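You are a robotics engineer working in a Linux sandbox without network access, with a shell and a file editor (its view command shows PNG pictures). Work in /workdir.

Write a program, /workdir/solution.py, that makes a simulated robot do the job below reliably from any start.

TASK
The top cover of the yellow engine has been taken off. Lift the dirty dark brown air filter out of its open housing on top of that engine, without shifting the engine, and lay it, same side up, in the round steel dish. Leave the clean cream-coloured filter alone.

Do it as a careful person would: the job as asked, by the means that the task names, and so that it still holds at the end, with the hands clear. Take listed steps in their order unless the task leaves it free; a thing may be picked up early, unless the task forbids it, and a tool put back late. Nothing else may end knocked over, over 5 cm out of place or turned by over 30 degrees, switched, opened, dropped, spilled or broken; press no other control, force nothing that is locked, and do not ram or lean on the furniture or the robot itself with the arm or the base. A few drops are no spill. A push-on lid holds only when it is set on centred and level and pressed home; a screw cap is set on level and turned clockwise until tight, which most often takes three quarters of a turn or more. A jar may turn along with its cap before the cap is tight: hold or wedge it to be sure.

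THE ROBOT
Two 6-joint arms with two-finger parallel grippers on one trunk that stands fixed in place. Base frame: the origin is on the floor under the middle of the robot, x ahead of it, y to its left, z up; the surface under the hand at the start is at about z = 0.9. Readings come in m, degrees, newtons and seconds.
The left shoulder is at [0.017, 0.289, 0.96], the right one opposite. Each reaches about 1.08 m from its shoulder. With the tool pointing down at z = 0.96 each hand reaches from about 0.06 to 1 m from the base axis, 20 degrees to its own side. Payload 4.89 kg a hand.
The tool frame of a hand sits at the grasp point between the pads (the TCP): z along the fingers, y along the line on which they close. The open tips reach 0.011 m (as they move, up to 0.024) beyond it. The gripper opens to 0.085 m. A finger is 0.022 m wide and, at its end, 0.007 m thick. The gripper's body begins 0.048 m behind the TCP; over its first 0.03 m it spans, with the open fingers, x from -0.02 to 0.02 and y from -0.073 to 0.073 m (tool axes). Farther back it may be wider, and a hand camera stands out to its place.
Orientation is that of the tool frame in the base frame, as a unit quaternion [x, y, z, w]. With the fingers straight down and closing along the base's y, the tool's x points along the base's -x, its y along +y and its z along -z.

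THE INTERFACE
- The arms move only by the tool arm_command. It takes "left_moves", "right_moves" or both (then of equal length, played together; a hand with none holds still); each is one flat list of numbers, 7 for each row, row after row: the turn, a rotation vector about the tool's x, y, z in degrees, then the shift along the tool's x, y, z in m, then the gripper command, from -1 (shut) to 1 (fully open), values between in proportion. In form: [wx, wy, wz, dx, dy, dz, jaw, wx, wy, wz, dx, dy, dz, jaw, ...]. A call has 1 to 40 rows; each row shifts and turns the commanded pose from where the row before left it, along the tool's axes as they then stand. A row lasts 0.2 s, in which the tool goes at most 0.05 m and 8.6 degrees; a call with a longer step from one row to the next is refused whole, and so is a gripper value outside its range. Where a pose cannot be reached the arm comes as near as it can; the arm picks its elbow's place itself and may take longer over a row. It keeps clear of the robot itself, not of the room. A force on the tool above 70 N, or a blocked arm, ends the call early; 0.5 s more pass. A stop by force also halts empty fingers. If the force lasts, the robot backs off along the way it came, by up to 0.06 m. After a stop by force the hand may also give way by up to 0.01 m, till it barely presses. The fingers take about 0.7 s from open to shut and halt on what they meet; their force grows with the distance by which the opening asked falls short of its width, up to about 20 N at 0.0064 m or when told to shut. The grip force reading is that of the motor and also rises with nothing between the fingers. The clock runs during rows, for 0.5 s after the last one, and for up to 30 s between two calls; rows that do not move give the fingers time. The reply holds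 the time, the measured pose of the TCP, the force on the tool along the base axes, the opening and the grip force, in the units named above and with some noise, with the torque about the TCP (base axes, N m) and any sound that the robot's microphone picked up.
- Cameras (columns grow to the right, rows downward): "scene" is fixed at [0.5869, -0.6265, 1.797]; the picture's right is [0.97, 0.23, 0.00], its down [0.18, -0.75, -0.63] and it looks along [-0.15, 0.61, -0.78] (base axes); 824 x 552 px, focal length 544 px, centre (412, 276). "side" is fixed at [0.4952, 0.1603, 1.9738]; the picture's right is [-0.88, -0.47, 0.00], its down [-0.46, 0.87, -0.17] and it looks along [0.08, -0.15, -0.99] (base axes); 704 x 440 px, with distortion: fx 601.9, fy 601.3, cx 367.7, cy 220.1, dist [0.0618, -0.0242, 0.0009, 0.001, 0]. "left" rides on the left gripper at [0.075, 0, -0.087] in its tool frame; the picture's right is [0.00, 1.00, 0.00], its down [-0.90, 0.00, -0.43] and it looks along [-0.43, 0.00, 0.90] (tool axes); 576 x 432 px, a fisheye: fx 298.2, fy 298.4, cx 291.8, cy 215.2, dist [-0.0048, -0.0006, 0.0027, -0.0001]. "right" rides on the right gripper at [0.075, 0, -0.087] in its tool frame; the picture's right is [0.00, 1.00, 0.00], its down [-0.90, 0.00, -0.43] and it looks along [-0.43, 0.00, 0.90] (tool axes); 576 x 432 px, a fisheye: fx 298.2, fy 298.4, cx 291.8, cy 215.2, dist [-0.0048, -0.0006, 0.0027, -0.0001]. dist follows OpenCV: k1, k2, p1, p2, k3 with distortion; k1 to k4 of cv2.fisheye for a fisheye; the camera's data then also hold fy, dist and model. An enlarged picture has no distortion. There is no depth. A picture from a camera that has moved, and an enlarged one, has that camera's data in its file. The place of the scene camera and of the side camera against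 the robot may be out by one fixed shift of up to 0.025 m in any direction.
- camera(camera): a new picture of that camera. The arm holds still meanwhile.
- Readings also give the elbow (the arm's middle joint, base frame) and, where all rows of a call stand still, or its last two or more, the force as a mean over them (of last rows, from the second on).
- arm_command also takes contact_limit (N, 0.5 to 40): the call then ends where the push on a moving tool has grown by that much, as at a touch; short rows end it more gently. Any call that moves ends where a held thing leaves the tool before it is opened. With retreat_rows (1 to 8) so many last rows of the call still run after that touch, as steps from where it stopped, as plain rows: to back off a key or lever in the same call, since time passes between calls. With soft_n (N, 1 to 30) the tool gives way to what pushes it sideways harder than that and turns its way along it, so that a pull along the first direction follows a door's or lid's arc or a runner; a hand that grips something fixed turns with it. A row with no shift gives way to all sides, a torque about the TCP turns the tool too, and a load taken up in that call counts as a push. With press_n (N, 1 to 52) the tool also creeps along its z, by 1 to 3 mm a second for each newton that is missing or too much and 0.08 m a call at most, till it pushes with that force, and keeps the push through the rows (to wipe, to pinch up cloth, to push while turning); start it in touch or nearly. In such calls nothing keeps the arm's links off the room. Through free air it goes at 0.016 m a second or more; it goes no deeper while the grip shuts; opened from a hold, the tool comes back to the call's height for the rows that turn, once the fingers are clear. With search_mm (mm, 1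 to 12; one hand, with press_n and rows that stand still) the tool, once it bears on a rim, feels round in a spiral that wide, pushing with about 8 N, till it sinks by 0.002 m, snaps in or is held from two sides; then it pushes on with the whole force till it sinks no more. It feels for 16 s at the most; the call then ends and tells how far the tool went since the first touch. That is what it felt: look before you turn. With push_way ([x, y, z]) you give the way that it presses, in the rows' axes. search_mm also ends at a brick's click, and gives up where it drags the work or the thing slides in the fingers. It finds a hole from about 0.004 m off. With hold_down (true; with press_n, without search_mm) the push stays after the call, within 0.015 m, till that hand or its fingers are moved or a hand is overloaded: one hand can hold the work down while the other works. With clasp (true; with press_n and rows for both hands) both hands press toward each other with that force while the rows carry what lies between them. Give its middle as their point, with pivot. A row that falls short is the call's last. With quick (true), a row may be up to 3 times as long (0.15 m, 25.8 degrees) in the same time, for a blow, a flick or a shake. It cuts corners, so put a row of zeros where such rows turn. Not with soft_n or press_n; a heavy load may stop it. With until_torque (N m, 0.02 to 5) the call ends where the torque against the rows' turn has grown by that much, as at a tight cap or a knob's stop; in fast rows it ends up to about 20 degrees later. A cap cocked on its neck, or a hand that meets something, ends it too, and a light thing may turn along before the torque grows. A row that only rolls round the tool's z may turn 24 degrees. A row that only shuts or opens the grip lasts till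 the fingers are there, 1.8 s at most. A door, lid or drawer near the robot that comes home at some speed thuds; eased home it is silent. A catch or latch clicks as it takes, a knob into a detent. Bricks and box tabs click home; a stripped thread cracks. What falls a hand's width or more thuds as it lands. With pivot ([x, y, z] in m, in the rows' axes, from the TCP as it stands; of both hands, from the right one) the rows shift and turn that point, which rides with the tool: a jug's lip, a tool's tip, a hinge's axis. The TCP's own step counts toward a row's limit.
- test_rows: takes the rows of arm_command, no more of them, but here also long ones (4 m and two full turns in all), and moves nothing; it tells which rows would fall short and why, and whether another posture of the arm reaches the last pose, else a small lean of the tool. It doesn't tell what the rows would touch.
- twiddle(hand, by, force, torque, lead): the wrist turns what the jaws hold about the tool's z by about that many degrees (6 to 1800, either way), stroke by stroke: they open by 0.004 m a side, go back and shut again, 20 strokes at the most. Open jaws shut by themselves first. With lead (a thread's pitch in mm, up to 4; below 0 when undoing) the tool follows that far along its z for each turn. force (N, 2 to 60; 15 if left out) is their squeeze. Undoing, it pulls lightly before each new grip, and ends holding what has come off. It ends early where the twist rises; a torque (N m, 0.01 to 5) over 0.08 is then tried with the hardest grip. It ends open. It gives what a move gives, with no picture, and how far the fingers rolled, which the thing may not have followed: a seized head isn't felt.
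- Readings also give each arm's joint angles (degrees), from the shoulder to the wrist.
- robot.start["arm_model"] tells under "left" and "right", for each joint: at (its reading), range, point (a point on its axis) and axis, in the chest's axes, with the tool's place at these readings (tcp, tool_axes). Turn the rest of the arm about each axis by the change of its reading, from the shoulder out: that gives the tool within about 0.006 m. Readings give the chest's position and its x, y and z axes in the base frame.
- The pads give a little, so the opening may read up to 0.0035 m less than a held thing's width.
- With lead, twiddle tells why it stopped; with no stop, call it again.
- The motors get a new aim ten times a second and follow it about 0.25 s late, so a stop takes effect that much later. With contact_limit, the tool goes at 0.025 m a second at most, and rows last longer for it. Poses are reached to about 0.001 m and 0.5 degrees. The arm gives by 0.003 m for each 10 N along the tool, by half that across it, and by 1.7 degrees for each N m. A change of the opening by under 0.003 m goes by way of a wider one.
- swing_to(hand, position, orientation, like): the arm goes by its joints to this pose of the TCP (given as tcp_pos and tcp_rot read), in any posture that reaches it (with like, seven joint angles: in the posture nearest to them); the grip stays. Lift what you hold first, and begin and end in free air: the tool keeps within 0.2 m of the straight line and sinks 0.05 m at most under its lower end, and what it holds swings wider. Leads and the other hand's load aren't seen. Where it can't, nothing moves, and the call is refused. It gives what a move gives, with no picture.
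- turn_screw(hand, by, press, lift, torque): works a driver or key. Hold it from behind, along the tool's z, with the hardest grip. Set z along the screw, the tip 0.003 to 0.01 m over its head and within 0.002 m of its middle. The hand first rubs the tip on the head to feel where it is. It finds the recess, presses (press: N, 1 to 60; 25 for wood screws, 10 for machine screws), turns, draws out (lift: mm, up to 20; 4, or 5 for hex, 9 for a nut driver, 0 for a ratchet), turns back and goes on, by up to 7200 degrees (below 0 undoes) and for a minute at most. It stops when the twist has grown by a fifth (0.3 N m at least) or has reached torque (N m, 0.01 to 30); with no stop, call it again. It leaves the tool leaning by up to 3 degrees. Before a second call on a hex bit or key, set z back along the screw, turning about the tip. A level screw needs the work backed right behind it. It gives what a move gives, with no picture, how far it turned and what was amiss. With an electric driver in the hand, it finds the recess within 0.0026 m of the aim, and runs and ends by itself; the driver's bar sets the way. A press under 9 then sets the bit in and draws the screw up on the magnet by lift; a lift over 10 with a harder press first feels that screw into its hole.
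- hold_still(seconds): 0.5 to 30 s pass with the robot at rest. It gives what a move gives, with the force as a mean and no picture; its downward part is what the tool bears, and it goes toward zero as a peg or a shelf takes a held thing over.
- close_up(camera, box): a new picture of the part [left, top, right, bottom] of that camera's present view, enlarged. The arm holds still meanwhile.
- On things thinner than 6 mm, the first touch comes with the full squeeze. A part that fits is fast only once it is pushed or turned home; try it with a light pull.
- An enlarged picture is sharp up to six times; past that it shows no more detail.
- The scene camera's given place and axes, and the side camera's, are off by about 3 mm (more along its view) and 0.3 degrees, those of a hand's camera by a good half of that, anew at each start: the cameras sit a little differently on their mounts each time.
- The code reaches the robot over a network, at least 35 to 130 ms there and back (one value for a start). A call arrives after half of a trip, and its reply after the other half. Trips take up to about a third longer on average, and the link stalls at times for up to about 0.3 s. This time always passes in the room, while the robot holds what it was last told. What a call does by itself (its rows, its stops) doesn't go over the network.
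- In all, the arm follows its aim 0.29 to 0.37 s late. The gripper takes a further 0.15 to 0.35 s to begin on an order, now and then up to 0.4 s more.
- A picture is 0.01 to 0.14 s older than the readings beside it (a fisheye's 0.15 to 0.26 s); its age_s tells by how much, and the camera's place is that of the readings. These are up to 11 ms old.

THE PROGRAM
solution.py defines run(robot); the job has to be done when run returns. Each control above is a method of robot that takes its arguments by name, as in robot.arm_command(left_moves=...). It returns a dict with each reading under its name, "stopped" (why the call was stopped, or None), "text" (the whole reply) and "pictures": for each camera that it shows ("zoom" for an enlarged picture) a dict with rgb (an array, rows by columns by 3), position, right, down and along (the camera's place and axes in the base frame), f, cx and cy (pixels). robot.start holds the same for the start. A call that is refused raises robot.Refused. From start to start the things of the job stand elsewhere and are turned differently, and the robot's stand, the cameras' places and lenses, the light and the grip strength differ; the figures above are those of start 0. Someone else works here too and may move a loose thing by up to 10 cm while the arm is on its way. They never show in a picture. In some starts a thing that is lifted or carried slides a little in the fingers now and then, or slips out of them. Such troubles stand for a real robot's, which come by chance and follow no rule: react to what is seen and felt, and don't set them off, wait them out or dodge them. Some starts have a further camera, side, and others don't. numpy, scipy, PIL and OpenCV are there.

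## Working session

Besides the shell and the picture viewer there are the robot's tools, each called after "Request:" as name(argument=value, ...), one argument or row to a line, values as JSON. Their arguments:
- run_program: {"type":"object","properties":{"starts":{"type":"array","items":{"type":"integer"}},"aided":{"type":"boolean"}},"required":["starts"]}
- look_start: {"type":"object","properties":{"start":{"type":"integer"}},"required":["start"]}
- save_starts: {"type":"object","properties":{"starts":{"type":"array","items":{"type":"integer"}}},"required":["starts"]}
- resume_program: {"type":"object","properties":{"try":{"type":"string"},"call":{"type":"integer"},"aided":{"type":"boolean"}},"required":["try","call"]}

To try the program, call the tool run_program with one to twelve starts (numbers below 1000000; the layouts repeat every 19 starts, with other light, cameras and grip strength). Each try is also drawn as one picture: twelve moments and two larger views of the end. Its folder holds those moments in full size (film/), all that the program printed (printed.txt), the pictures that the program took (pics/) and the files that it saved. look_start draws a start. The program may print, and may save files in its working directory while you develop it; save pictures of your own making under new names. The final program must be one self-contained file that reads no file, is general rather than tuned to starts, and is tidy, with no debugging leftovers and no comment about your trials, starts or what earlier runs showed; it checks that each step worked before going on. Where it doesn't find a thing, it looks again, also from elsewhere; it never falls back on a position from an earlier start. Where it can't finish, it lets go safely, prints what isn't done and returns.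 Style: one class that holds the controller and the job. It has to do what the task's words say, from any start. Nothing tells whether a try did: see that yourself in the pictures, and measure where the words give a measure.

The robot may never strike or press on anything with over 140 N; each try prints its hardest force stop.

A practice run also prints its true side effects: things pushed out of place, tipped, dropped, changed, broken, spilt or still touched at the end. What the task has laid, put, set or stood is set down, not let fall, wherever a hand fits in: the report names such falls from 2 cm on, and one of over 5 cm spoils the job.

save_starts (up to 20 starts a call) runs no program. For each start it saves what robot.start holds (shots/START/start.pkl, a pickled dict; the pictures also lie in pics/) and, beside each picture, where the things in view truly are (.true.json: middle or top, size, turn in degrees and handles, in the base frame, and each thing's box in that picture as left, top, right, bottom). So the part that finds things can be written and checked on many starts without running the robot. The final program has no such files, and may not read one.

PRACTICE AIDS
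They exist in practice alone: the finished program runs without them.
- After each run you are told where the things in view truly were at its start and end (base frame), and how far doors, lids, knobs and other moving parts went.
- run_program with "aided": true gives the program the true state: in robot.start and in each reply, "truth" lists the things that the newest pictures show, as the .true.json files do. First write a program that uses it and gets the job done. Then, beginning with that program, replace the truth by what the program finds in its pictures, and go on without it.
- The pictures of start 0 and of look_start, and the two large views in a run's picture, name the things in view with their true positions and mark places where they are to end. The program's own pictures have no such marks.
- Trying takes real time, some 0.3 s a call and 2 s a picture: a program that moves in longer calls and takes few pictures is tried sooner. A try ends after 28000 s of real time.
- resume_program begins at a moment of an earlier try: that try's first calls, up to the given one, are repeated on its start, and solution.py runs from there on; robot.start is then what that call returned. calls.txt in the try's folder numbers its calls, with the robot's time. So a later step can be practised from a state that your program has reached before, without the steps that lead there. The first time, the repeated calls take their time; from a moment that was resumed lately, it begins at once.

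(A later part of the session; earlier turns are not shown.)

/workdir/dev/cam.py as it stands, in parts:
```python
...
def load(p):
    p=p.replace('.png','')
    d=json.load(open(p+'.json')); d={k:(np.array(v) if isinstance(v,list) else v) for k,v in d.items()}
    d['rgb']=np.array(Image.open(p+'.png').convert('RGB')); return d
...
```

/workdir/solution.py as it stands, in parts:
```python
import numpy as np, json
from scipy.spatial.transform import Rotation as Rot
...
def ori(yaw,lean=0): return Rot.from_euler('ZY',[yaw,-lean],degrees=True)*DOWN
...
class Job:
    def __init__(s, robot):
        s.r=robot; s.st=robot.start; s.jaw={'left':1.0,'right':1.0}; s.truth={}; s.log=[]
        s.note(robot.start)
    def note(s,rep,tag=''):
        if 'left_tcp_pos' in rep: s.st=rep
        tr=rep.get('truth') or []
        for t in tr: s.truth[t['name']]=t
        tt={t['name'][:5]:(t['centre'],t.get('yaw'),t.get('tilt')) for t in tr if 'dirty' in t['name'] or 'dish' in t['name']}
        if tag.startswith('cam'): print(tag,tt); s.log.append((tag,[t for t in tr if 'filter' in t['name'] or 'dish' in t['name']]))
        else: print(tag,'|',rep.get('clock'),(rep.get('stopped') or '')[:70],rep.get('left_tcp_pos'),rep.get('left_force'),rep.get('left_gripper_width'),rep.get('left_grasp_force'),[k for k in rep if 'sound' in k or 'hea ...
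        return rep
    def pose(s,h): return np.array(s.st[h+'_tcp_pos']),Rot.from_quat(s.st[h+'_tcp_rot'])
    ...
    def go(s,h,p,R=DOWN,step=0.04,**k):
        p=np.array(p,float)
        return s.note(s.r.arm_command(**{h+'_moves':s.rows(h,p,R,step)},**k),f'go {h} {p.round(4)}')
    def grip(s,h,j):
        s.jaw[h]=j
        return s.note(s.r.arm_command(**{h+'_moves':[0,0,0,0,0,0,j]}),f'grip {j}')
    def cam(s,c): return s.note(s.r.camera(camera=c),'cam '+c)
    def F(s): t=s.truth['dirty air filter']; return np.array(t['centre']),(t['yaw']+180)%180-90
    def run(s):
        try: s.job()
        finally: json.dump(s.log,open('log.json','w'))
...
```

View /workdir/pics/m.png

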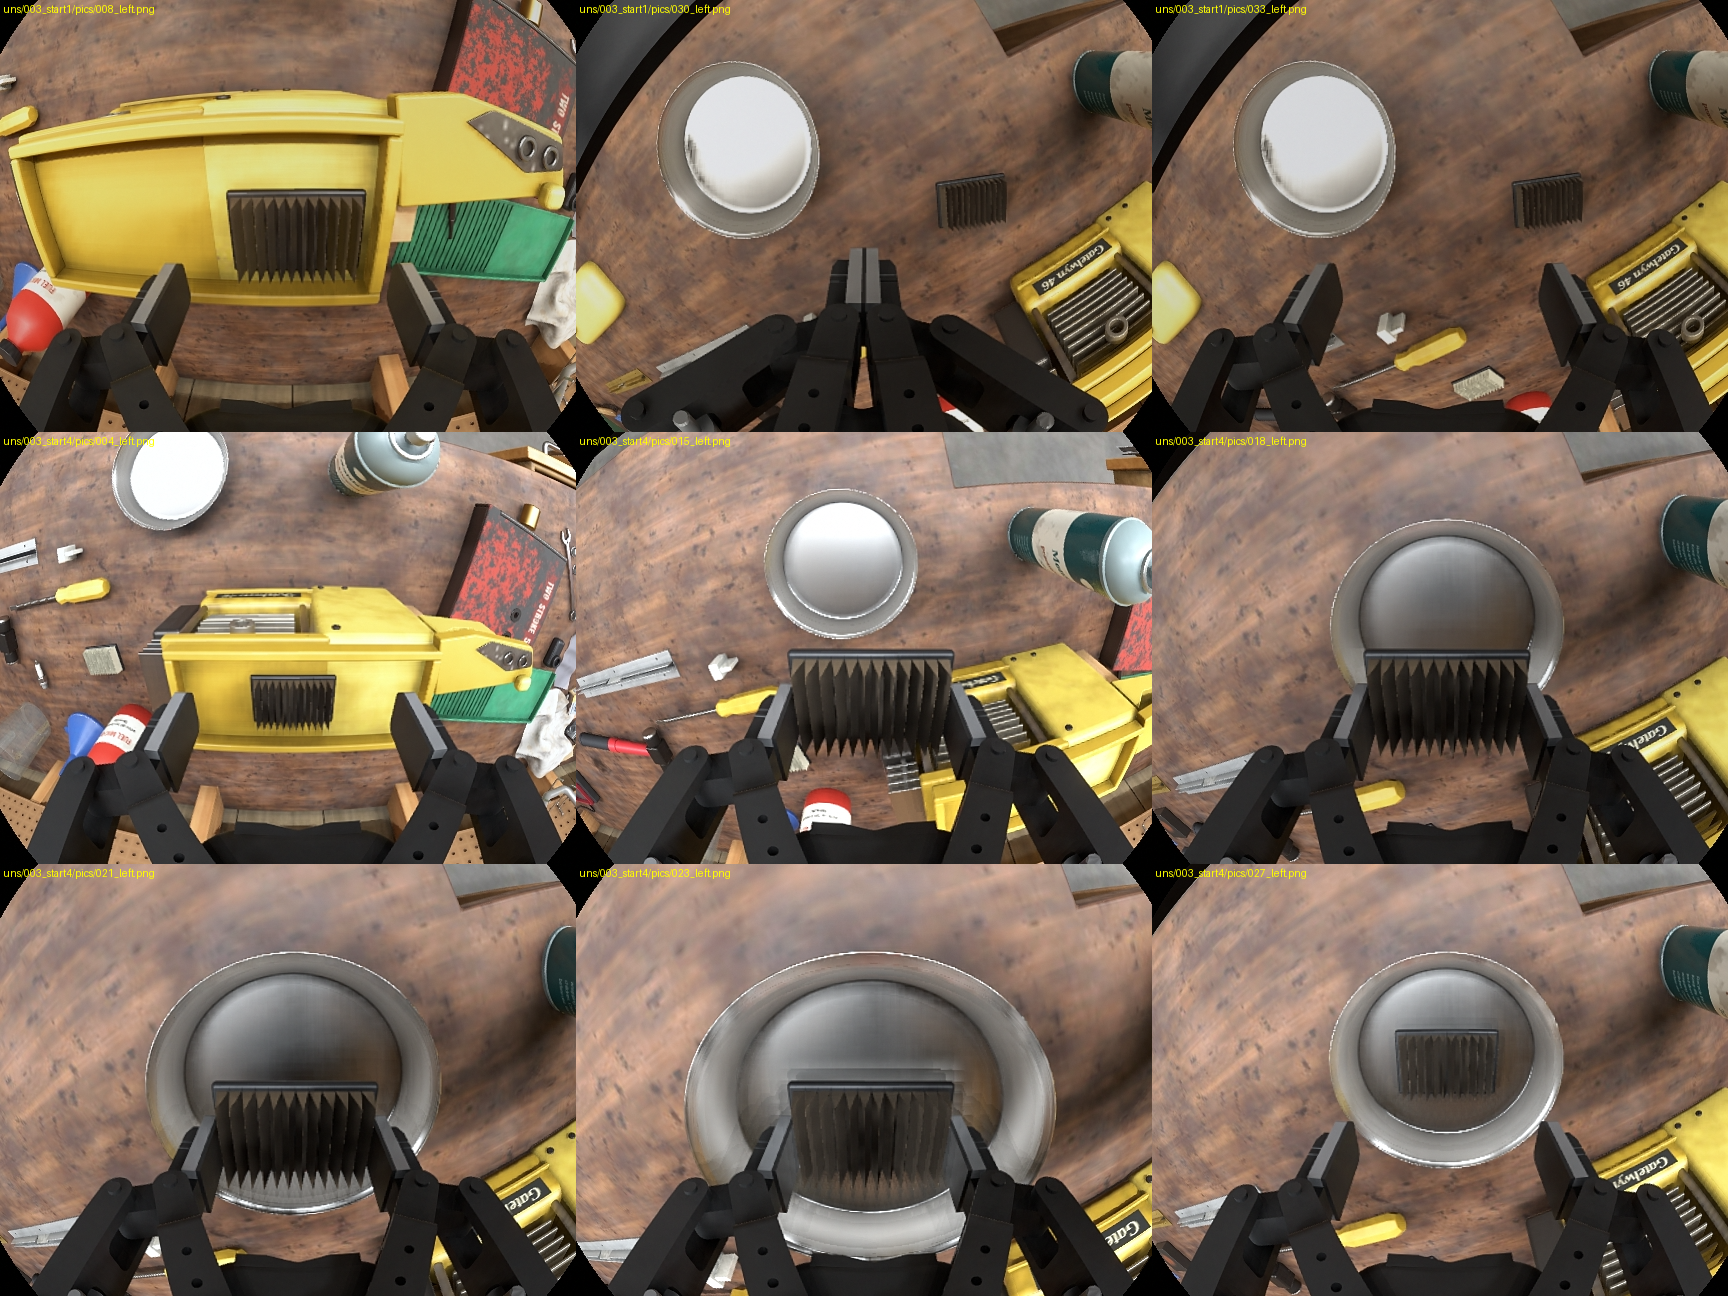

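```bash
cd /workdir; cp solution.py dev/aided1.py; python3 - <<'EOF'
src=open('dev/aided1.py').read()
head=src[:src.index('    def run(s):')]
head=head.replace('import numpy as np, json','import numpy as np, json, pickle')
head=head.replace("        if tag.startswith('cam'): print(tag,tt);","        if tag.startswith('cam'): s.pics.append((tag,rep['pictures'],{k:dict(v) for k,v in s.truth.items() if 'filter' in k or 'dish' in k},{k:v for k,v in s.st.items() if k.startswith('left')}));")
head=head.replace("        else: print(tag,'|'","        elif rep.get('stopped'): print(tag,'|'").replace("s.log=[]","s.log=[]; s.pics=[]")
open('dev/head.py','w').write(head)
body='''
    def zoom(s,P,half=0.075):
        c=s.cam('left')['pictures']['left']
        q=np.array([c['right'],c['down'],c['along']])@(P-c['position']); r=np.hypot(q[0],q[1])+1e-9; t=np.arctan2(r,q[2])
        u,v=c['cx']+c['f']*t*q[0]/r,c['cy']+c['f']*t*q[1]/r; h=c['f']*half/np.linalg.norm(q)
        s.note(s.r.close_up(camera='left',box=[int(max(0,u-h)),int(max(0,v-h)),int(min(575,u+h)),int(min(431,v+h))]),'cam zoom')
    def park(s):
        p,R=s.pose('right'); B=np.array([0.06,-0.42,0]); v=p-B; a=np.degrees(np.arctan2(v[1],v[0])); n=14; d=(-45-a)/n
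        Z=Rot.from_euler('z',d,degrees=True)
        row=list(R.inv().apply([0,0,d]))+list(R.inv().apply(Z.apply(v)-v))+[1.0]
        s.note(s.r.arm_command(right_moves=[float(x) for x in row]*n),'park')
    def run(s):
        s.pics.append(('start',s.r.start['pictures'],{k:dict(v) for k,v in s.truth.items() if 'filter' in k or 'dish' in k},{}))
        try: s.job()
        finally: pickle.dump(s.pics,open('data.pkl','wb'))
    def job(s):
        f0,y=s.F(); L=8 if f0[0]>0.78 else 0
        d=np.array(s.truth['steel parts dish']['centre'])
        case={(0.431,-0.029):0,(0.506,-0.005):1,(0.329,-0.101):2,(0.454,-0.187):3,(0.47,-0.206):4,(0.509,-0.168):5,(0.454,-0.248):6,(0.386,-0.188):7,(0.438,-0.114):8,(0.433,-0.09):9,(0.493,-0.33):10,(0.33,0.003):11}[(d[0],d[1])]
        s.park()
        s.go('left',f0+[-0.07,0,0.11],ori(0,L)); s.zoom(f0)
        for k in range(4):
            f,y=s.F()
            s.go('left',f+[0,0,0.045],ori(y,L)); s.cam('left')
            if np.linalg.norm(s.F()[0]-f)<0.002: break
            print('MOVED',(s.F()[0]-f0).round(3),s.F()[1])
        s.go('left',f+[0,0,0.045],ori(y,L)); z=1.096
        rep=s.go('left',[f[0],f[1],z],ori(y,L),step=0.01,contact_limit=4)
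        if rep['stopped']:
            p,_=s.pose('left'); s.go('left',p+[0,0,0.001],ori(y,L))
            sg=-np.sign(f[1]-f0[1]); f=p+[0,sg*0.014,0.001]
            s.go('left',f,ori(y,L),step=0.01,contact_limit=4)
            s.go('left',[f[0],f[1],z],ori(y,L),step=0.01,contact_limit=4)
        s.grip('left',-1)
        s.go('left',[f[0]-0.005,f[1],1.135],ori(y,L),step=0.015)
        u=(d-f)[:2]; u/=np.linalg.norm(u)
        v=d[:2]-[0.06,0.42]; yaw=np.degrees(np.arctan2(v[1],v[0])+np.arcsin(0.134/np.linalg.norm(v)))
        if case<7:
            dx=[0.03,0.045,0.055,0.062,0.07,0.078,0.088][case]
            s.go('left',[*(f[:2]+u*(f[0]-f0[0]+dx)/abs(u[0])),1.135],ori(-8,L))
        else:
            s.go('left',[*(f[:2]+u*0.2),1.135],ori(yaw/2,L))
            off,z=[(0.085,1.03),(0.073,1.03),(0.06,1.03),(0.045,1.0),(0.02,1.1)][case-7]
            s.go('left',[*(d[:2]-u*off),z],ori(yaw,L))
        s.grip('left',1); s.cam('left'); s.cam('scene')
        f,y=s.F(); print('case',case,'lands',(f-[f0[0],f0[1],0]).round(3),(f-d).round(3),s.truth['dirty air filter'])
        v=f[:2]-[0.06,0.42]; far=np.linalg.norm(v); yaw=np.degrees(np.arctan2(v[1],v[0])+np.arcsin(0.134/far)); L=max(0,(far-0.74)*220)
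        Z=Rot.from_euler('z',yaw,degrees=True); p,_=s.pose('left'); s.go('left',[p[0],p[1],1.15],ori(yaw,L))
        for o,dy in (([0,0,0],0),([-0.09,0.07,0],-25),([-0.09,-0.09,0],35)):
            s.go('left',np.array([f[0],f[1],1.15])+Z.apply(o),ori(yaw+dy,L)); s.zoom(f)
        s.cam('scene')
        if case==11:
            s.go('left',[0.45,0.05,1.2],ori(0,0)); s.go('right',[0.45,-0.45,1.28],ori(40,0)); s.go('right',[0.45,-0.3,1.33],ori(90,65)); s.cam('right')
            s.go('left',[0.45,0.05,1.2],ori(-90,0)); s.cam('right'); s.grip('left',0.5); s.cam('right')
def run(robot): Job(robot).run()
'''
open('solution.py','w').write(head+body); open('dev/drops.py','w').write(head+body)
EOF
```

```text
(no output)
```

Request:
run_program(
  starts=[10,11,12,13,14,15,16,17,18,9,8,22],
  aided=true,
)

```text
start 10: the program crashed; ended at 0 s after 1 calls; force stops 0; side effects: none; picture: runs/004_start10/film.png
truly, at the start (base frame, m): dirty air filter middle [0.757, 0.19, 1.081], turned -90.0 degrees; steel parts dish middle [0.431, -0.029, 0.921], turned 112.0 degrees; spray button middle [0.551, 0.267, 1.102], slid to -0.0 (shut 0.0, open 0.003); penetrating oil spray middle [0.551, 0.267, 0.998], turned -28.0 degrees; small washer middle [0.712, 0.381, 1.09], turned -90.0 degrees; steel shim plate middle [0.711, 0.379, 1.087], turned -90.0 degrees; small washer middle [0.715, 0.402, 1.09], turned -90.0 degrees; yellow two-stroke engine middle [0.758, 0.236, 0.999], turned -90.0 degrees; timber block middle [0.769, 0.34, 0.954], turned -90.0 degrees; nylon door glide middle [0.63, -0.135, 0.916], turned -90.0 degrees; brass slug middle [0.569, 0.543, 0.914], turned -106.0 degrees; flywheel middle [0.831, 0.17, 0.98], turned to -0.0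 degrees (shut 0.0, open 360.0); engine side cover middle [0.684, 0.511, 0.919], turned -15.0 degrees
truly, at the end (base frame, m): dirty air filter middle [0.757, 0.19, 1.081], turned -90.0 degrees; steel parts dish middle [0.431, -0.029, 0.921], turned 112.0 degrees; spray button middle [0.551, 0.267, 1.102], slid to -0.0 (shut 0.0, open 0.003); penetrating oil spray middle [0.551, 0.267, 0.998], turned -28.0 degrees; small washer middle [0.712, 0.381, 1.09], turned -90.0 degrees; steel shim plate middle [0.711, 0.379, 1.087], turned -90.0 degrees; small washer middle [0.715, 0.402, 1.09], turned -90.0 degrees; yellow two-stroke engine middle [0.758, 0.236, 0.999], turned -90.0 degrees; timber block middle [0.769, 0.34, 0.954], turned -90.0 degrees; nylon door glide middle [0.63, -0.135, 0.916], turned -90.0 degrees; brass slug middle [0.569, 0.543, 0.914], turned -106.0 degrees; flywheel middle [0.831, 0.17, 0.98], turned to -0.0 degrees (shut 0.0, open 360.0); engine side cover middle [0.684, 0.511, 0.919], turned -15.0 degrees
truly, parts that move: spray button slides from 0 (shut) to 3 (open) mm: -0 at the start, -0 to -0 on the way, -0 at the end; flywheel turns from 0 (shut) to 360 (open) degrees: -0 at the start, -0 to -0 on the way, -0 at the end
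Traceback (most recent call last):
  File "solution.py", line 91, in run
    def run(robot): Job(robot).run()
                    ~~~~~~~~~~~~~~^^
  File "solution.py", line 50, in run
    try: s.job()
         ~~~~~^^
  File "solution.py", line 56, in job
    s.park()
    ~~~~~~^^
  File "solution.py", line 47, in park
    s.note(s.r.arm_command(right_moves=[float(x) for x in row]*n),'park')
           ~~~~~~~~~~~~~~~^^^^^^^^^^^^^^^^^^^^^^^^^^^^^^^^^^^^^^^
Refused: row 1 steps farther than a row can; nothing moved

start 11: the program ran to its end; ended at 24 s after 25 calls; force stops 0; side effects: none; picture: runs/004_start11/film.png
truly, at the start (base frame, m): dirty air filter middle [0.807, 0.19, 1.081], turned -90.0 degrees; steel parts dish middle [0.506, -0.005, 0.921], turned 6.0 degrees; spray button middle [0.601, 0.266, 1.102], slid to -0.0 (shut 0.0, open 0.003); penetrating oil spray middle [0.601, 0.266, 0.998], turned -28.0 degrees
truly, at the end (base frame, m): dirty air filter middle [0.762, 0.16, 1.097], turned -98.0 degrees; steel parts dish middle [0.506, -0.005, 0.921], turned 6.0 degrees; spray button middle [0.601, 0.266, 1.102], slid to -0.0 (shut 0.0, open 0.003); penetrating oil spray middle [0.601, 0.266, 0.998], turned -28.0 degrees; yellow two-stroke engine middle [0.808, 0.236, 0.999], turned -90.0 degrees; flywheel middle [0.881, 0.17, 0.98], turned to -0.0 degrees (shut 0.0, open 360.0); small washer middle [0.762, 0.381, 1.09], turned -90.0 degrees; steel shim plate middle [0.761, 0.379, 1.087], turned -90.0 degrees; nylon door glide middle [0.68, -0.135, 0.916], turned -90.0 degrees; large flat screwdriver middle [0.747, -0.203, 0.914], turned -86.0 degrees; small washer middle [0.765, 0.402, 1.09], turned -90.0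 degrees; timber block middle [0.819, 0.34, 0.954], turned -90.0 degrees; clean air filter middle [0.86, -0.12, 0.91], turned -85.0 degrees; bottle cap middle [0.99, -0.09, 1.085], turned -90.0 degrees; air filter cover middle [0.47, -0.55, 0.927], turned -90.0 degrees; fuel mix bottle middle [0.99, -0.09, 0.995], turned -90.0 degrees
truly, parts that move: spray button slides from 0 (shut) to 3 (open) mm: -0 at the start, -0 to -0 on the way, -0 at the end; flywheel turns from 0 (shut) to 360 (open) degrees: -0 at the start, -0 to -0 on the way, -0 at the end
case 1 lands [-0.045 -0.03   1.097] [0.256 0.165 0.176] {'name': 'dirty air filter', 'centre': [0.762, 0.16, 1.097], 'size': [0.07, 0.048, 0.02], 'yaw': -98.0, 'tilt': 0, 'foot_top_z': [1.087, 1.107]}

start 12: the program ran to its end; ended at 23 s after 25 calls; force stops 0; side effects: old filter tipped; old filter was dropped, not set down; dirty air filter was let fall 20 cm into its place; picture: runs/004_start12/film.png
truly, at the start (base frame, m): dirty air filter middle [0.707, 0.19, 1.081], turned -90.0 degrees; steel parts dish middle [0.329, -0.101, 0.921], turned 152.0 degrees; spray button middle [0.501, 0.267, 1.102], slid to -0.0 (shut 0.0, open 0.003); small washer middle [0.662, 0.381, 1.09], turned -90.0 degrees; steel shim plate middle [0.661, 0.379, 1.087], turned -90.0 degrees; penetrating oil spray middle [0.501, 0.267, 0.998], turned -28.0 degrees; small washer middle [0.665, 0.402, 1.09], turned -90.0 degrees; yellow two-stroke engine middle [0.708, 0.236, 0.999], turned -90.0 degrees; timber block middle [0.719, 0.34, 0.954], turned -90.0 degrees; nylon door glide middle [0.58, -0.135, 0.916], turned -90.0 degrees; engine side cover middle [0.634, 0.511, 0.919], turned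 -15.0 degrees; brass slug middle [0.519, 0.543, 0.914], turned -106.0 degrees; flywheel middle [0.781, 0.17, 0.98], turned to -0.0 degrees (shut 0.0, open 360.0); large flat screwdriver middle [0.647, -0.203, 0.914], turned -86.0 degrees
truly, at the end (base frame, m): dirty air filter middle [0.605, 0.151, 0.91], turned -102.0 degrees; steel parts dish middle [0.329, -0.101, 0.921], turned 152.0 degrees; spray button middle [0.501, 0.267, 1.102], slid to -0.0 (shut 0.0, open 0.003); penetrating oil spray middle [0.501, 0.267, 0.998], turned -28.0 degrees; yellow two-stroke engine middle [0.708, 0.236, 0.999], turned -90.0 degrees; nylon door glide middle [0.58, -0.135, 0.916], turned -90.0 degrees; flywheel middle [0.781, 0.17, 0.98], turned to 0.0 degrees (shut 0.0, open 360.0); small washer middle [0.662, 0.381, 1.09], turned -90.0 degrees; steel shim plate middle [0.661, 0.379, 1.087], turned -90.0 degrees; large flat screwdriver middle [0.647, -0.203, 0.914], turned -86.0 degrees; small washer middle [0.665, 0.402, 1.09], turned -90.0 degrees; timber block middle [0.719, 0.34, 0.954], turned -90.0 degrees; air filter cover middle [0.37, -0.55, 0.927], turned -90.0 degrees; bent rail middle [0.544, -0.76, 0.91], turned to -16.0 degrees (shut -30.0, open 28.0); spread door track middle [0.55, -0.76, 0.908], turned -90.0 degrees; clean air filter middle [0.76, -0.12, 0.91], turned -85.0 degrees
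truly, parts that move: spray button slides from 0 (shut) to 3 (open) mm: -0 at the start, -0 to -0 on the way, -0 at the end; flywheel turns from 0 (shut) to 360 (open) degrees: -0 at the start, -0 to -0 on the way, 0 at the end; bent rail turns from -30 (shut) to 28 (open) degrees: -16 at the start, -16 to -16 on the way, -16 at the end
case 2 lands [-0.102 -0.039  0.91 ] [ 0.276  0.252 -0.011] {'name': 'dirty air filter', 'centre': [0.605, 0.151, 0.91], 'size': [0.07, 0.048, 0.02], 'yaw': -102.0, 'tilt': 180, 'foot_top_z': [0.9, 0.92]}

start 13: the program ran to its end; ended at 27 s after 27 calls; force stops 0; side effects: old filter tipped; old filter was dropped, not set down; dirty air filter was let fall 21 cm into its place; picture: runs/004_start13/film.png
truly, at the start (base frame, m): dirty air filter middle [0.807, 0.19, 1.081], turned -90.0 degrees; steel parts dish middle [0.454, -0.187, 0.921], turned -99.0 degrees
truly, at the end (base frame, m): dirty air filter middle [0.715, 0.165, 0.91], turned -112.0 degrees; steel parts dish middle [0.454, -0.187, 0.921], turned -99.0 degrees; spray button middle [0.601, 0.267, 1.102], slid to -0.0 (shut 0.0, open 0.003); penetrating oil spray middle [0.601, 0.267, 0.998], turned -28.0 degrees; yellow two-stroke engine middle [0.808, 0.236, 0.999], turned -90.0 degrees; flywheel middle [0.881, 0.17, 0.98], turned to 0.0 degrees (shut 0.0, open 360.0); small washer middle [0.762, 0.381, 1.09], turned -90.0 degrees; steel shim plate middle [0.761, 0.379, 1.087], turned -90.0 degrees; nylon door glide middle [0.68, -0.135, 0.916], turned -90.0 degrees; small washer middle [0.765, 0.402, 1.09], turned -90.0 degrees; large flat screwdriver middle [0.747, -0.202, 0.914], turned -86.0 degrees; timber block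 middle [0.819, 0.34, 0.954], turned -90.0 degrees; air filter cover middle [0.47, -0.55, 0.927], turned -90.0 degrees; clean air filter middle [0.86, -0.12, 0.91], turned -85.0 degrees; bottle cap middle [0.99, -0.09, 1.085], turned -90.0 degrees
truly, parts that move: spray button slides from 0 (shut) to 3 (open) mm: -0 at the start, -0 to -0 on the way, -0 at the end; flywheel turns from 0 (shut) to 360 (open) degrees: -0 at the start, -0 to -0 on the way, 0 at the end
MOVED [0.01  0.059 0.   ] 7.0
case 3 lands [-0.092 -0.025  0.91 ] [ 0.261  0.352 -0.011] {'name': 'dirty air filter', 'centre': [0.715, 0.165, 0.91], 'size': [0.07, 0.048, 0.02], 'yaw': -112.0, 'tilt': 180, 'foot_top_z': [0.9, 0.92]}

start 14: the program ran to its end; ended at 23 s after 25 calls; force stops 0; side effects: old filter tipped; old filter was dropped, not set down; dirty air filter was let fall 20 cm into its place; picture: runs/004_start14/film.png
truly, at the start (base frame, m): dirty air filter middle [0.757, 0.14, 1.081], turned -90.0 degrees; steel parts dish middle [0.47, -0.206, 0.921], turned -86.0 degrees; spray button middle [0.551, 0.217, 1.102], slid to -0.0 (shut 0.0, open 0.003); nylon door glide middle [0.63, -0.185, 0.916], turned -90.0 degrees; penetrating oil spray middle [0.551, 0.217, 0.998], turned -28.0 degrees; large flat screwdriver middle [0.697, -0.253, 0.914], turned -86.0 degrees
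truly, at the end (base frame, m): dirty air filter middle [0.656, 0.093, 0.923], turned -92.0 degrees; steel parts dish middle [0.47, -0.206, 0.921], turned -86.0 degrees; spray button middle [0.551, 0.217, 1.102], slid to -0.0 (shut 0.0, open 0.003); penetrating oil spray middle [0.551, 0.217, 0.998], turned -28.0 degrees; yellow two-stroke engine middle [0.758, 0.186, 0.999], turned -90.0 degrees; nylon door glide middle [0.63, -0.185, 0.916], turned -90.0 degrees; flywheel middle [0.831, 0.12, 0.98], turned to -0.0 degrees (shut 0.0, open 360.0); small washer middle [0.712, 0.331, 1.09], turned -90.0 degrees; steel shim plate middle [0.711, 0.329, 1.087], turned -90.0 degrees; air filter cover middle [0.42, -0.6, 0.927], turned -90.0 degrees; large flat screwdriver middle [0.697, -0.253, 0.914], turned -86.0 degrees; small washer middle [0.715, 0.352, 1.09], turned -90.0 degrees; timber block middle [0.769, 0.29, 0.954], turned -90.0 degrees; bent rail middle [0.594, -0.81, 0.91], turned to -16.0 degrees (shut -30.0, open 28.0); clean air filter middle [0.81, -0.17, 0.91], turned -85.0 degrees; spread door track middle [0.6, -0.81, 0.908], turned -90.0 degrees
truly, parts that move: spray button slides from 0 (shut) to 3 (open) mm: -0 at the start, -0 to -0 on the way, -0 at the end; bent rail turns from -30 (shut) to 28 (open) degrees: -16 at the start, -16 to -16 on the way, -16 at the end; flywheel turns from 0 (shut) to 360 (open) degrees: -0 at the start, -0 to -0 on the way, -0 at the end
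case 4 lands [-0.101 -0.047  0.923] [0.186 0.299 0.002] {'name': 'dirty air filter', 'centre': [0.656, 0.093, 0.923], 'size': [0.07, 0.048, 0.02], 'yaw': -92.0, 'tilt': 101, 'foot_top_z': [0.897, 0.948]}

start 15: the program ran to its end; ended at 25 s after 25 calls; force stops 0; side effects: old filter tipped; old filter was dropped, not set down; dirty air filter was let fall 19 cm into its place; picture: runs/004_start15/film.png
truly, at the start (base frame, m): dirty air filter middle [0.807, 0.19, 1.081], turned -90.0 degrees; steel parts dish middle [0.509, -0.168, 0.921], turned -167.0 degrees; spray button middle [0.601, 0.267, 1.102], slid to -0.0 (shut 0.0, open 0.003); penetrating oil spray middle [0.601, 0.267, 0.998], turned -28.0 degrees; small washer middle [0.762, 0.381, 1.09], turned -90.0 degrees; steel shim plate middle [0.761, 0.379, 1.087], turned -90.0 degrees; small washer middle [0.765, 0.402, 1.09], turned -90.0 degrees
truly, at the end (base frame, m): dirty air filter middle [0.711, 0.097, 0.91], turned -111.0 degrees; steel parts dish middle [0.509, -0.168, 0.921], turned -167.0 degrees; spray button middle [0.601, 0.267, 1.102], slid to -0.0 (shut 0.0, open 0.003); penetrating oil spray middle [0.601, 0.267, 0.998], turned -28.0 degrees; nylon door glide middle [0.68, -0.135, 0.916], turned -90.0 degrees; yellow two-stroke engine middle [0.808, 0.236, 0.999], turned -90.0 degrees; large flat screwdriver middle [0.747, -0.202, 0.914], turned -86.0 degrees; flywheel middle [0.881, 0.17, 0.98], turned to -0.0 degrees (shut 0.0, open 360.0); clean air filter middle [0.86, -0.12, 0.91], turned -85.0 degrees; small washer middle [0.762, 0.381, 1.09], turned -90.0 degrees; steel shim plate middle [0.761, 0.379, 1.087], turned -90.0 degrees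; small washer middle [0.765, 0.402, 1.09], turned -90.0 degrees; bottle cap middle [0.99, -0.09, 1.085], turned -90.0 degrees; timber block middle [0.819, 0.34, 0.954], turned -90.0 degrees; air filter cover middle [0.47, -0.55, 0.927], turned -90.0 degrees; fuel mix bottle middle [0.99, -0.09, 0.995], turned -90.0 degrees
truly, parts that move: spray button slides from 0 (shut) to 3 (open) mm: -0 at the start, -0 to -0 on the way, -0 at the end; flywheel turns from 0 (shut) to 360 (open) degrees: -0 at the start, -0 to -0 on the way, -0 at the end
case 5 lands [-0.096 -0.093  0.91 ] [ 0.202  0.265 -0.011] {'name': 'dirty air filter', 'centre': [0.711, 0.097, 0.91], 'size': [0.07, 0.048, 0.02], 'yaw': -111.0, 'tilt': 180, 'foot_top_z': [0.9, 0.92]}

start 16: the program ran to its end; ended at 23 s after 25 calls; force stops 0; side effects: old filter was dropped, not set down; dirty air filter was let fall 21 cm into its place; picture: runs/004_start16/film.png
truly, at the start (base frame, m): dirty air filter middle [0.757, 0.24, 1.081], turned -90.0 degrees; steel parts dish middle [0.454, -0.248, 0.921], turned 165.0 degrees; spray button middle [0.551, 0.317, 1.102], slid to -0.0 (shut 0.0, open 0.003); penetrating oil spray middle [0.551, 0.317, 0.998], turned -28.0 degrees; small washer middle [0.712, 0.431, 1.09], turned -90.0 degrees; steel shim plate middle [0.711, 0.429, 1.087], turned -90.0 degrees; small washer middle [0.715, 0.452, 1.09], turned -90.0 degrees; yellow two-stroke engine middle [0.758, 0.286, 0.999], turned -90.0 degrees
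truly, at the end (base frame, m): dirty air filter middle [0.668, 0.098, 0.91], turned -98.0 degrees; steel parts dish middle [0.454, -0.248, 0.921], turned 165.0 degrees; nylon door glide middle [0.63, -0.085, 0.916], turned -90.0 degrees; spray button middle [0.551, 0.317, 1.102], slid to -0.0 (shut 0.0, open 0.003); large flat screwdriver middle [0.697, -0.153, 0.914], turned -86.0 degrees; penetrating oil spray middle [0.551, 0.317, 0.998], turned -28.0 degrees; yellow two-stroke engine middle [0.758, 0.286, 0.999], turned -90.0 degrees; clean air filter middle [0.81, -0.07, 0.91], turned -85.0 degrees; flywheel middle [0.831, 0.22, 0.98], turned to 0.0 degrees (shut 0.0, open 360.0); bottle cap middle [0.94, -0.04, 1.085], turned -90.0 degrees; air filter cover middle [0.42, -0.5, 0.927], turned -90.0 degrees; fuel mix bottle middle [0.94, -0.04, 0.995], turned -90.0 degrees; small washer middle [0.712, 0.431, 1.09], turned -90.0 degrees; steel shim plate middle [0.711, 0.429, 1.087], turned -90.0 degrees; bent rail middle [0.613, -0.33, 0.91], turned to 18.0 degrees (shut -30.0, open 28.0); bent rail middle [0.594, -0.71, 0.91], turned to -16.0 degrees (shut -30.0, open 28.0)
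truly, parts that move: spray button slides from 0 (shut) to 3 (open) mm: -0 at the start, -0 to -0 on the way, -0 at the end; bent rail turns from -30 (shut) to 28 (open) degrees: -16 at the start, -16 to -16 on the way, -16 at the end; flywheel turns from 0 (shut) to 360 (open) degrees: -0 at the start, -0 to -0 on the way, 0 at the end; bent rail turns from -30 (shut) to 28 (open) degrees: 18 at the start, 18 to 18 on the way, 18 at the end; bent rail turns from -30 (shut) to 28 (open) degrees: -16 at the start, -16 to -16 on the way, -16 at the end
case 6 lands [-0.089 -0.142  0.91 ] [ 0.214  0.346 -0.011] {'name': 'dirty air filter', 'centre': [0.668, 0.098, 0.91], 'size': [0.07, 0.048, 0.02], 'yaw': -98.0, 'tilt': 0, 'foot_top_z': [0.9, 0.92]}

start 17: the program ran to its end; ended at 28 s after 26 calls; force stops 0; side effects: old filter tipped; old filter was dropped, not set down; dirty air filter was let fall 10 cm into its place; picture: runs/004_start17/film.png
truly, at the start (base frame, m): dirty air filter middle [0.757, 0.14, 1.081], turned -90.0 degrees; steel parts dish middle [0.386, -0.188, 0.921], turned -45.0 degrees; brass slug middle [0.569, 0.493, 0.914], turned -106.0 degrees; flange nut middle [0.601, 0.64, 0.905], turned -90.0 degrees; fuel cap middle [0.617, 0.942, 1.117], turned -100.0 degrees; spray button middle [0.551, 0.217, 1.102], slid to -0.0 (shut 0.0, open 0.003)
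truly, at the end (base frame, m): dirty air filter middle [0.514, -0.092, 0.91], turned 38.0 degrees; steel parts dish middle [0.386, -0.188, 0.921], turned -45.0 degrees; nylon door glide middle [0.63, -0.185, 0.916], turned -90.0 degrees; spray button middle [0.551, 0.217, 1.102], slid to -0.0 (shut 0.0, open 0.003); air filter cover middle [0.42, -0.6, 0.927], turned -90.0 degrees; large flat screwdriver middle [0.697, -0.253, 0.914], turned -86.0 degrees; penetrating oil spray middle [0.551, 0.217, 0.998], turned -28.0 degrees
truly, parts that move: spray button slides from 0 (shut) to 3 (open) mm: -0 at the start, -0 to -0 on the way, -0 at the end; flywheel turns from 0 (shut) to 360 (open) degrees: -0 at the start, -0 to -0 on the way, 0 at the end; bent rail turns from -30 (shut) to 28 (open) degrees: 18 at the start, 18 to 18 on the way, 18 at the end
case 7 lands [-0.243 -0.232  0.91 ] [ 0.128  0.096 -0.011] {'name': 'dirty air filter', 'centre': [0.514, -0.092, 0.91], 'size': [0.07, 0.048, 0.02], 'yaw': 38.0, 'tilt': 180, 'foot_top_z': [0.9, 0.92]}

start 18: the program ran to its end; ended at 26 s after 26 calls; force stops 0; side effects: old filter tipped; old filter was dropped, not set down; dirty air filter was let fall 7 cm into its place; picture: runs/004_start18/film.png
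truly, at the start (base frame, m): dirty air filter middle [0.807, 0.19, 1.081], turned -90.0 degrees; steel parts dish middle [0.438, -0.114, 0.921], turned -120.0 degrees; spray button middle [0.601, 0.267, 1.102], slid to -0.0 (shut 0.0, open 0.003); penetrating oil spray middle [0.601, 0.267, 0.998], turned -28.0 degrees; small washer middle [0.762, 0.381, 1.09], turned -90.0 degrees; steel shim plate middle [0.761, 0.379, 1.087], turned -90.0 degrees; small washer middle [0.765, 0.402, 1.09], turned -90.0 degrees; yellow two-stroke engine middle [0.808, 0.236, 0.999], turned -90.0 degrees; brass slug middle [0.619, 0.543, 0.914], turned -106.0 degrees; timber block middle [0.819, 0.34, 0.954], turned -90.0 degrees
truly, at the end (base frame, m): dirty air filter middle [0.509, -0.058, 0.935], turned -132.0 degrees; steel parts dish middle [0.438, -0.114, 0.921], turned -120.0 degrees; nylon door glide middle [0.68, -0.135, 0.916], turned -90.0 degrees; spray button middle [0.601, 0.267, 1.102], slid to -0.0 (shut 0.0, open 0.003); large flat screwdriver middle [0.747, -0.202, 0.914], turned -86.0 degrees; air filter cover middle [0.47, -0.55, 0.927], turned -90.0 degrees; penetrating oil spray middle [0.601, 0.267, 0.998], turned -28.0 degrees
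truly, parts that move: spray button slides from 0 (shut) to 3 (open) mm: -0 at the start, -0 to -0 on the way, -0 at the end; flywheel turns from 0 (shut) to 360 (open) degrees: -0 at the start, -0 to -0 on the way, -0 at the end; bent rail turns from -30 (shut) to 28 (open) degrees: 18 at the start, 18 to 18 on the way, 18 at the end
case 8 lands [-0.298 -0.248  0.935] [0.071 0.056 0.014] {'name': 'dirty air filter', 'centre': [0.509, -0.058, 0.935], 'size': [0.07, 0.048, 0.02], 'yaw': -132.0, 'tilt': 59, 'foot_top_z': [0.9, 0.97]}

start 9: the program ran to its end; ended at 26 s after 26 calls; force stops 0; side effects: old filter was dropped, not set down; dirty air filter was let fall 8 cm into its place; picture: runs/004_start9/film.png
truly, at the start (base frame, m): dirty air filter middle [0.757, 0.14, 1.081], turned -90.0 degrees; steel parts dish middle [0.433, -0.09, 0.921], turned 153.0 degrees; spray button middle [0.551, 0.217, 1.102], slid to -0.0 (shut 0.0, open 0.003); penetrating oil spray middle [0.551, 0.217, 0.998], turned -28.0 degrees
truly, at the end (base frame, m): dirty air filter middle [0.447, -0.076, 0.924], turned -132.0 degrees; steel parts dish middle [0.433, -0.09, 0.921], turned 153.0 degrees; spray button middle [0.551, 0.217, 1.102], slid to -0.0 (shut 0.0, open 0.003); nylon door glide middle [0.63, -0.185, 0.916], turned -90.0 degrees; air filter cover middle [0.42, -0.6, 0.927], turned -90.0 degrees; penetrating oil spray middle [0.551, 0.217, 0.998], turned -28.0 degrees
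truly, parts that move: spray button slides from 0 (shut) to 3 (open) mm: -0 at the start, -0 to -0 on the way, -0 at the end; flywheel turns from 0 (shut) to 360 (open) degrees: -0 at the start, -0 to -0 on the way, 0 at the end; bent rail turns from -30 (shut) to 28 (open) degrees: 18 at the start, 18 to 18 on the way, 18 at the end
case 9 lands [-0.31  -0.216  0.924] [0.014 0.014 0.003] {'name': 'dirty air filter', 'centre': [0.447, -0.076, 0.924], 'size': [0.07, 0.048, 0.02], 'yaw': -132.0, 'tilt': 0, 'foot_top_z': [0.914, 0.934]}

start 8: the program ran to its end; ended at 27 s after 26 calls; force stops 0; side effects: old filter was dropped, not set down; dirty air filter was let fall 6 cm into its place; picture: runs/004_start8/film.png
truly, at the start (base frame, m): dirty air filter middle [0.757, 0.14, 1.081], turned -90.0 degrees; steel parts dish middle [0.493, -0.33, 0.921], turned -174.0 degrees; spray button middle [0.551, 0.217, 1.102], slid to -0.0 (shut 0.0, open 0.003); penetrating oil spray middle [0.551, 0.217, 0.998], turned -28.0 degrees; nylon door glide middle [0.63, -0.185, 0.916], turned -90.0 degrees
truly, at the end (base frame, m): dirty air filter middle [0.503, -0.316, 0.924], turned -147.0 degrees; steel parts dish middle [0.493, -0.33, 0.921], turned -174.0 degrees; nylon door glide middle [0.63, -0.185, 0.916], turned -90.0 degrees; bent rail middle [0.613, -0.43, 0.91], turned to 18.0 degrees (shut -30.0, open 28.0); pinched door track middle [0.615, -0.43, 0.908], turned -90.0 degrees; air filter cover middle [0.42, -0.6, 0.927], turned -90.0 degrees; large flat screwdriver middle [0.697, -0.253, 0.914], turned -86.0 degrees; bent rail middle [0.594, -0.81, 0.91], turned to -16.0 degrees (shut -30.0, open 28.0)
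truly, parts that move: spray button slides from 0 (shut) to 3 (open) mm: -0 at the start, -0 to -0 on the way, -0 at the end; bent rail turns from -30 (shut) to 28 (open) degrees: -16 at the start, -16 to 18 on the way, 18 at the end; flywheel turns from 0 (shut) to 360 (open) degrees: -0 at the start, -0 to -0 on the way, 0 at the end; bent rail turns from -30 (shut) to 28 (open) degrees: 18 at the start, 18 to 18 on the way, 18 at the end; bent rail turns from -30 (shut) to 28 (open) degrees: -16 at the start, -16 to -16 on the way, -16 at the end
case 10 lands [-0.254 -0.456  0.924] [0.01  0.014 0.003] {'name': 'dirty air filter', 'centre': [0.503, -0.316, 0.924], 'size': [0.07, 0.048, 0.02], 'yaw': -147.0, 'tilt': 0, 'foot_top_z': [0.914, 0.934]}

start 22: the program crashed; ended at 0 s after 1 calls; force stops 0; side effects: none; picture: runs/004_start22/film.png
truly, at the start (base frame, m): dirty air filter middle [0.707, 0.19, 1.081], turned -90.0 degrees; steel parts dish middle [0.33, 0.003, 0.921], turned -61.0 degrees; spray button middle [0.501, 0.267, 1.102], slid to -0.0 (shut 0.0, open 0.003); penetrating oil spray middle [0.501, 0.267, 0.998], turned -28.0 degrees; small washer middle [0.662, 0.381, 1.09], turned -90.0 degrees; steel shim plate middle [0.661, 0.379, 1.087], turned -90.0 degrees; small washer middle [0.665, 0.402, 1.09], turned -90.0 degrees; nylon door glide middle [0.58, -0.135, 0.916], turned -90.0 degrees; large flat screwdriver middle [0.647, -0.203, 0.914], turned -86.0 degrees
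truly, at the end (base frame, m): dirty air filter middle [0.707, 0.19, 1.081], turned -90.0 degrees; steel parts dish middle [0.33, 0.003, 0.921], turned -61.0 degrees; spray button middle [0.501, 0.267, 1.102], slid to -0.0 (shut 0.0, open 0.003); penetrating oil spray middle [0.501, 0.267, 0.998], turned -28.0 degrees; small washer middle [0.662, 0.381, 1.09], turned -90.0 degrees; steel shim plate middle [0.661, 0.379, 1.087], turned -90.0 degrees; small washer middle [0.665, 0.402, 1.09], turned -90.0 degrees; nylon door glide middle [0.58, -0.135, 0.916], turned -90.0 degrees; large flat screwdriver middle [0.647, -0.203, 0.914], turned -86.0 degrees
truly, parts that move: spray button slides from 0 (shut) to 3 (open) mm: -0 at the start, -0 to -0 on the way, -0 at the end
Traceback (most recent call last):
  File "solution.py", line 91, in run
    def run(robot): Job(robot).run()
                    ~~~~~~~~~~~~~~^^
  File "solution.py", line 50, in run
    try: s.job()
         ~~~~~^^
  File "solution.py", line 56, in job
    s.park()
    ~~~~~~^^
  File "solution.py", line 47, in park
    s.note(s.r.arm_command(right_moves=[float(x) for x in row]*n),'park')
           ~~~~~~~~~~~~~~~^^^^^^^^^^^^^^^^^^^^^^^^^^^^^^^^^^^^^^^
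Refused: row 1 steps farther than a row can; nothing moved
```

```bash
cd /workdir; python3 - <<'EOF'
import pickle, numpy as np
from PIL import Image
W=Image.new('RGB',(270*6,270*4))
for i,s in enumerate([11,12,14,15,17,18,9,16]):
    D=pickle.load(open(f'runs/004_start{s}/data.pkl','rb'))
    Z=[d[1]['zoom'] for d in D if 'zoom' in d[1]][-3:]
    for j,z in enumerate(Z):
        W.paste(Image.fromarray(z['rgb']).resize((270,270),Image.LANCZOS),(((i%2)*3+j)*270,(i//2)*270))
print(z['rgb'].shape,z['f'])
W.save('pics/m.png')
EOF
```

```text
(576, 576, 3) 1412.1
```

View /workdir/pics/m.png

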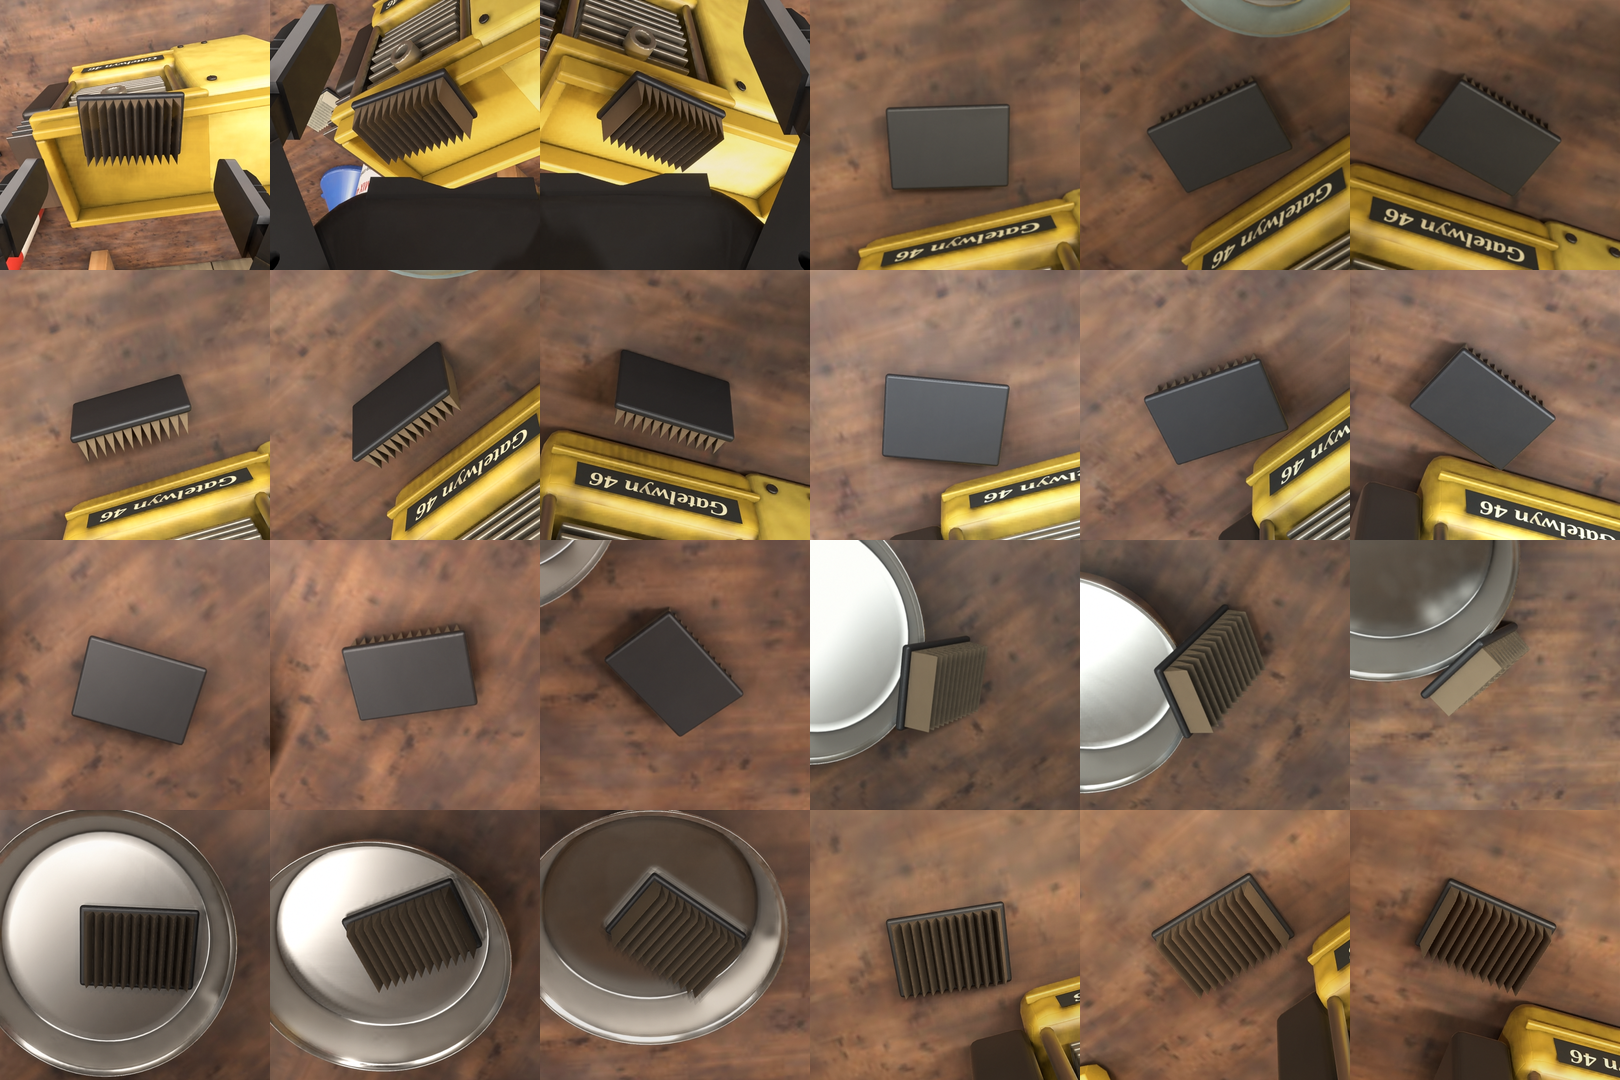

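```bash
cd /workdir; cp dev/head.py solution.py; cat >> solution.py <<'EOF'
    def run(s):
        s.go('right',[0.5,-0.35,1.28],ori(40,0)); s.go('left',[0.45,0.1,1.2],ori(0,0)); s.go('right',[0.5,-0.25,1.3],ori(90,55)); s.cam('right')
        s.note(s.r.close_up(camera='right',box=[170,40,430,300]),'cam zoom')
        s.go('left',[0.45,0.1,1.2],ori(-90,0)); s.note(s.r.close_up(camera='right',box=[170,40,430,300]),'cam zoom')
        s.grip('left',0.4); s.note(s.r.close_up(camera='right',box=[170,40,430,300]),'cam zoom')
        s.go('left',[0.45,0.1,1.2],ori(0,0))
        for k in range(4):
            s.note(s.r.arm_command(left_moves=[0,0,0,0.001,0,0,0.4])); print(s.st['clock'],s.st['left_tcp_pos'])
        for k in range(4):
            s.note(s.r.arm_command(left_moves=[0,0,0,0,0.0005,0,0.4])); print(s.st['clock'],s.st['left_tcp_pos'])
        for k in range(3):
            s.note(s.r.arm_command(left_moves=[0,0,0,0,0,0.02,0.4])); print(s.st['clock'],s.st['left_tcp_pos'])
            s.note(s.r.hold_still(seconds=0.5)); print(s.st['clock'],s.st['left_tcp_pos'])
            s.note(s.r.arm_command(left_moves=[0,0,0,0,0,-0.02,0.4])); print(s.st['clock'],s.st['left_tcp_pos'])
        print(s.r.test_rows(left_moves=[0,0,0,-0.6,0,0,1])['text'])
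        pickle.dump(s.pics,open('data.pkl','wb'))
def run(robot): Job(robot).run()
EOF
```

```text
(no output)
```

Request:
run_program(
  starts=[13],
  aided=true,
)

```text
start 13: the program ran to its end; ended at 34 s after 28 calls; force stops 0; side effects: none; picture: runs/005_start13/film.png
truly, at the start (base frame, m): dirty air filter middle [0.807, 0.19, 1.081], turned -90.0 degrees; steel parts dish middle [0.454, -0.187, 0.921], turned -99.0 degrees
truly, at the end (base frame, m): dirty air filter middle [0.807, 0.19, 1.081], turned -90.0 degrees; steel parts dish middle [0.454, -0.187, 0.921], turned -99.0 degrees; spray button middle [0.601, 0.267, 1.102], slid to -0.0 (shut 0.0, open 0.003); penetrating oil spray middle [0.601, 0.267, 0.998], turned -28.0 degrees; yellow two-stroke engine middle [0.808, 0.236, 0.999], turned -90.0 degrees; small washer middle [0.762, 0.381, 1.09], turned -90.0 degrees; steel shim plate middle [0.761, 0.379, 1.087], turned -90.0 degrees; nylon door glide middle [0.68, -0.135, 0.916], turned -90.0 degrees; bent rail middle [0.663, -0.38, 0.91], turned to 18.0 degrees (shut -30.0, open 28.0); pinched door track middle [0.665, -0.38, 0.908], turned -90.0 degrees; small washer middle [0.765, 0.402, 1.09], turned -90.0 degrees
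truly, parts that move: bent rail turns from -30 (shut) to 28 (open) degrees: 18 at the start, 18 to 18 on the way, 18 at the end; spray button slides from 0 (shut) to 3 (open) mm: -0 at the start, -0 to -0 on the way, -0 at the end
18.4 [0.4492, 0.0999, 1.1976]
19.3 [0.4488, 0.1008, 1.1972]
20.3 [0.4479, 0.1001, 1.1975]
21.3 [0.4465, 0.0994, 1.1975]
22.2 [0.4465, 0.0993, 1.1974]
23.2 [0.4458, 0.1003, 1.1982]
24.1 [0.4466, 0.1006, 1.1986]
25.1 [0.4462, 0.1016, 1.1986]
26.1 [0.4453, 0.1012, 1.1783]
27.1 [0.4453, 0.1011, 1.1784]
28.1 [0.4455, 0.1019, 1.1979]
29.1 [0.4459, 0.1012, 1.1794]
30.1 [0.446, 0.1011, 1.1796]
31.1 [0.446, 0.1025, 1.1981]
32.0 [0.446, 0.1025, 1.1787]
33.1 [0.4461, 0.1024, 1.1789]
34.1 [0.4477, 0.102, 1.1975]
left hand would fall short: row 1 (row 1: joint 3 at its end (1 is at the shoulder); short by 0.279 m and 0.0 degrees; no clear posture reaches the last pose from here)
```

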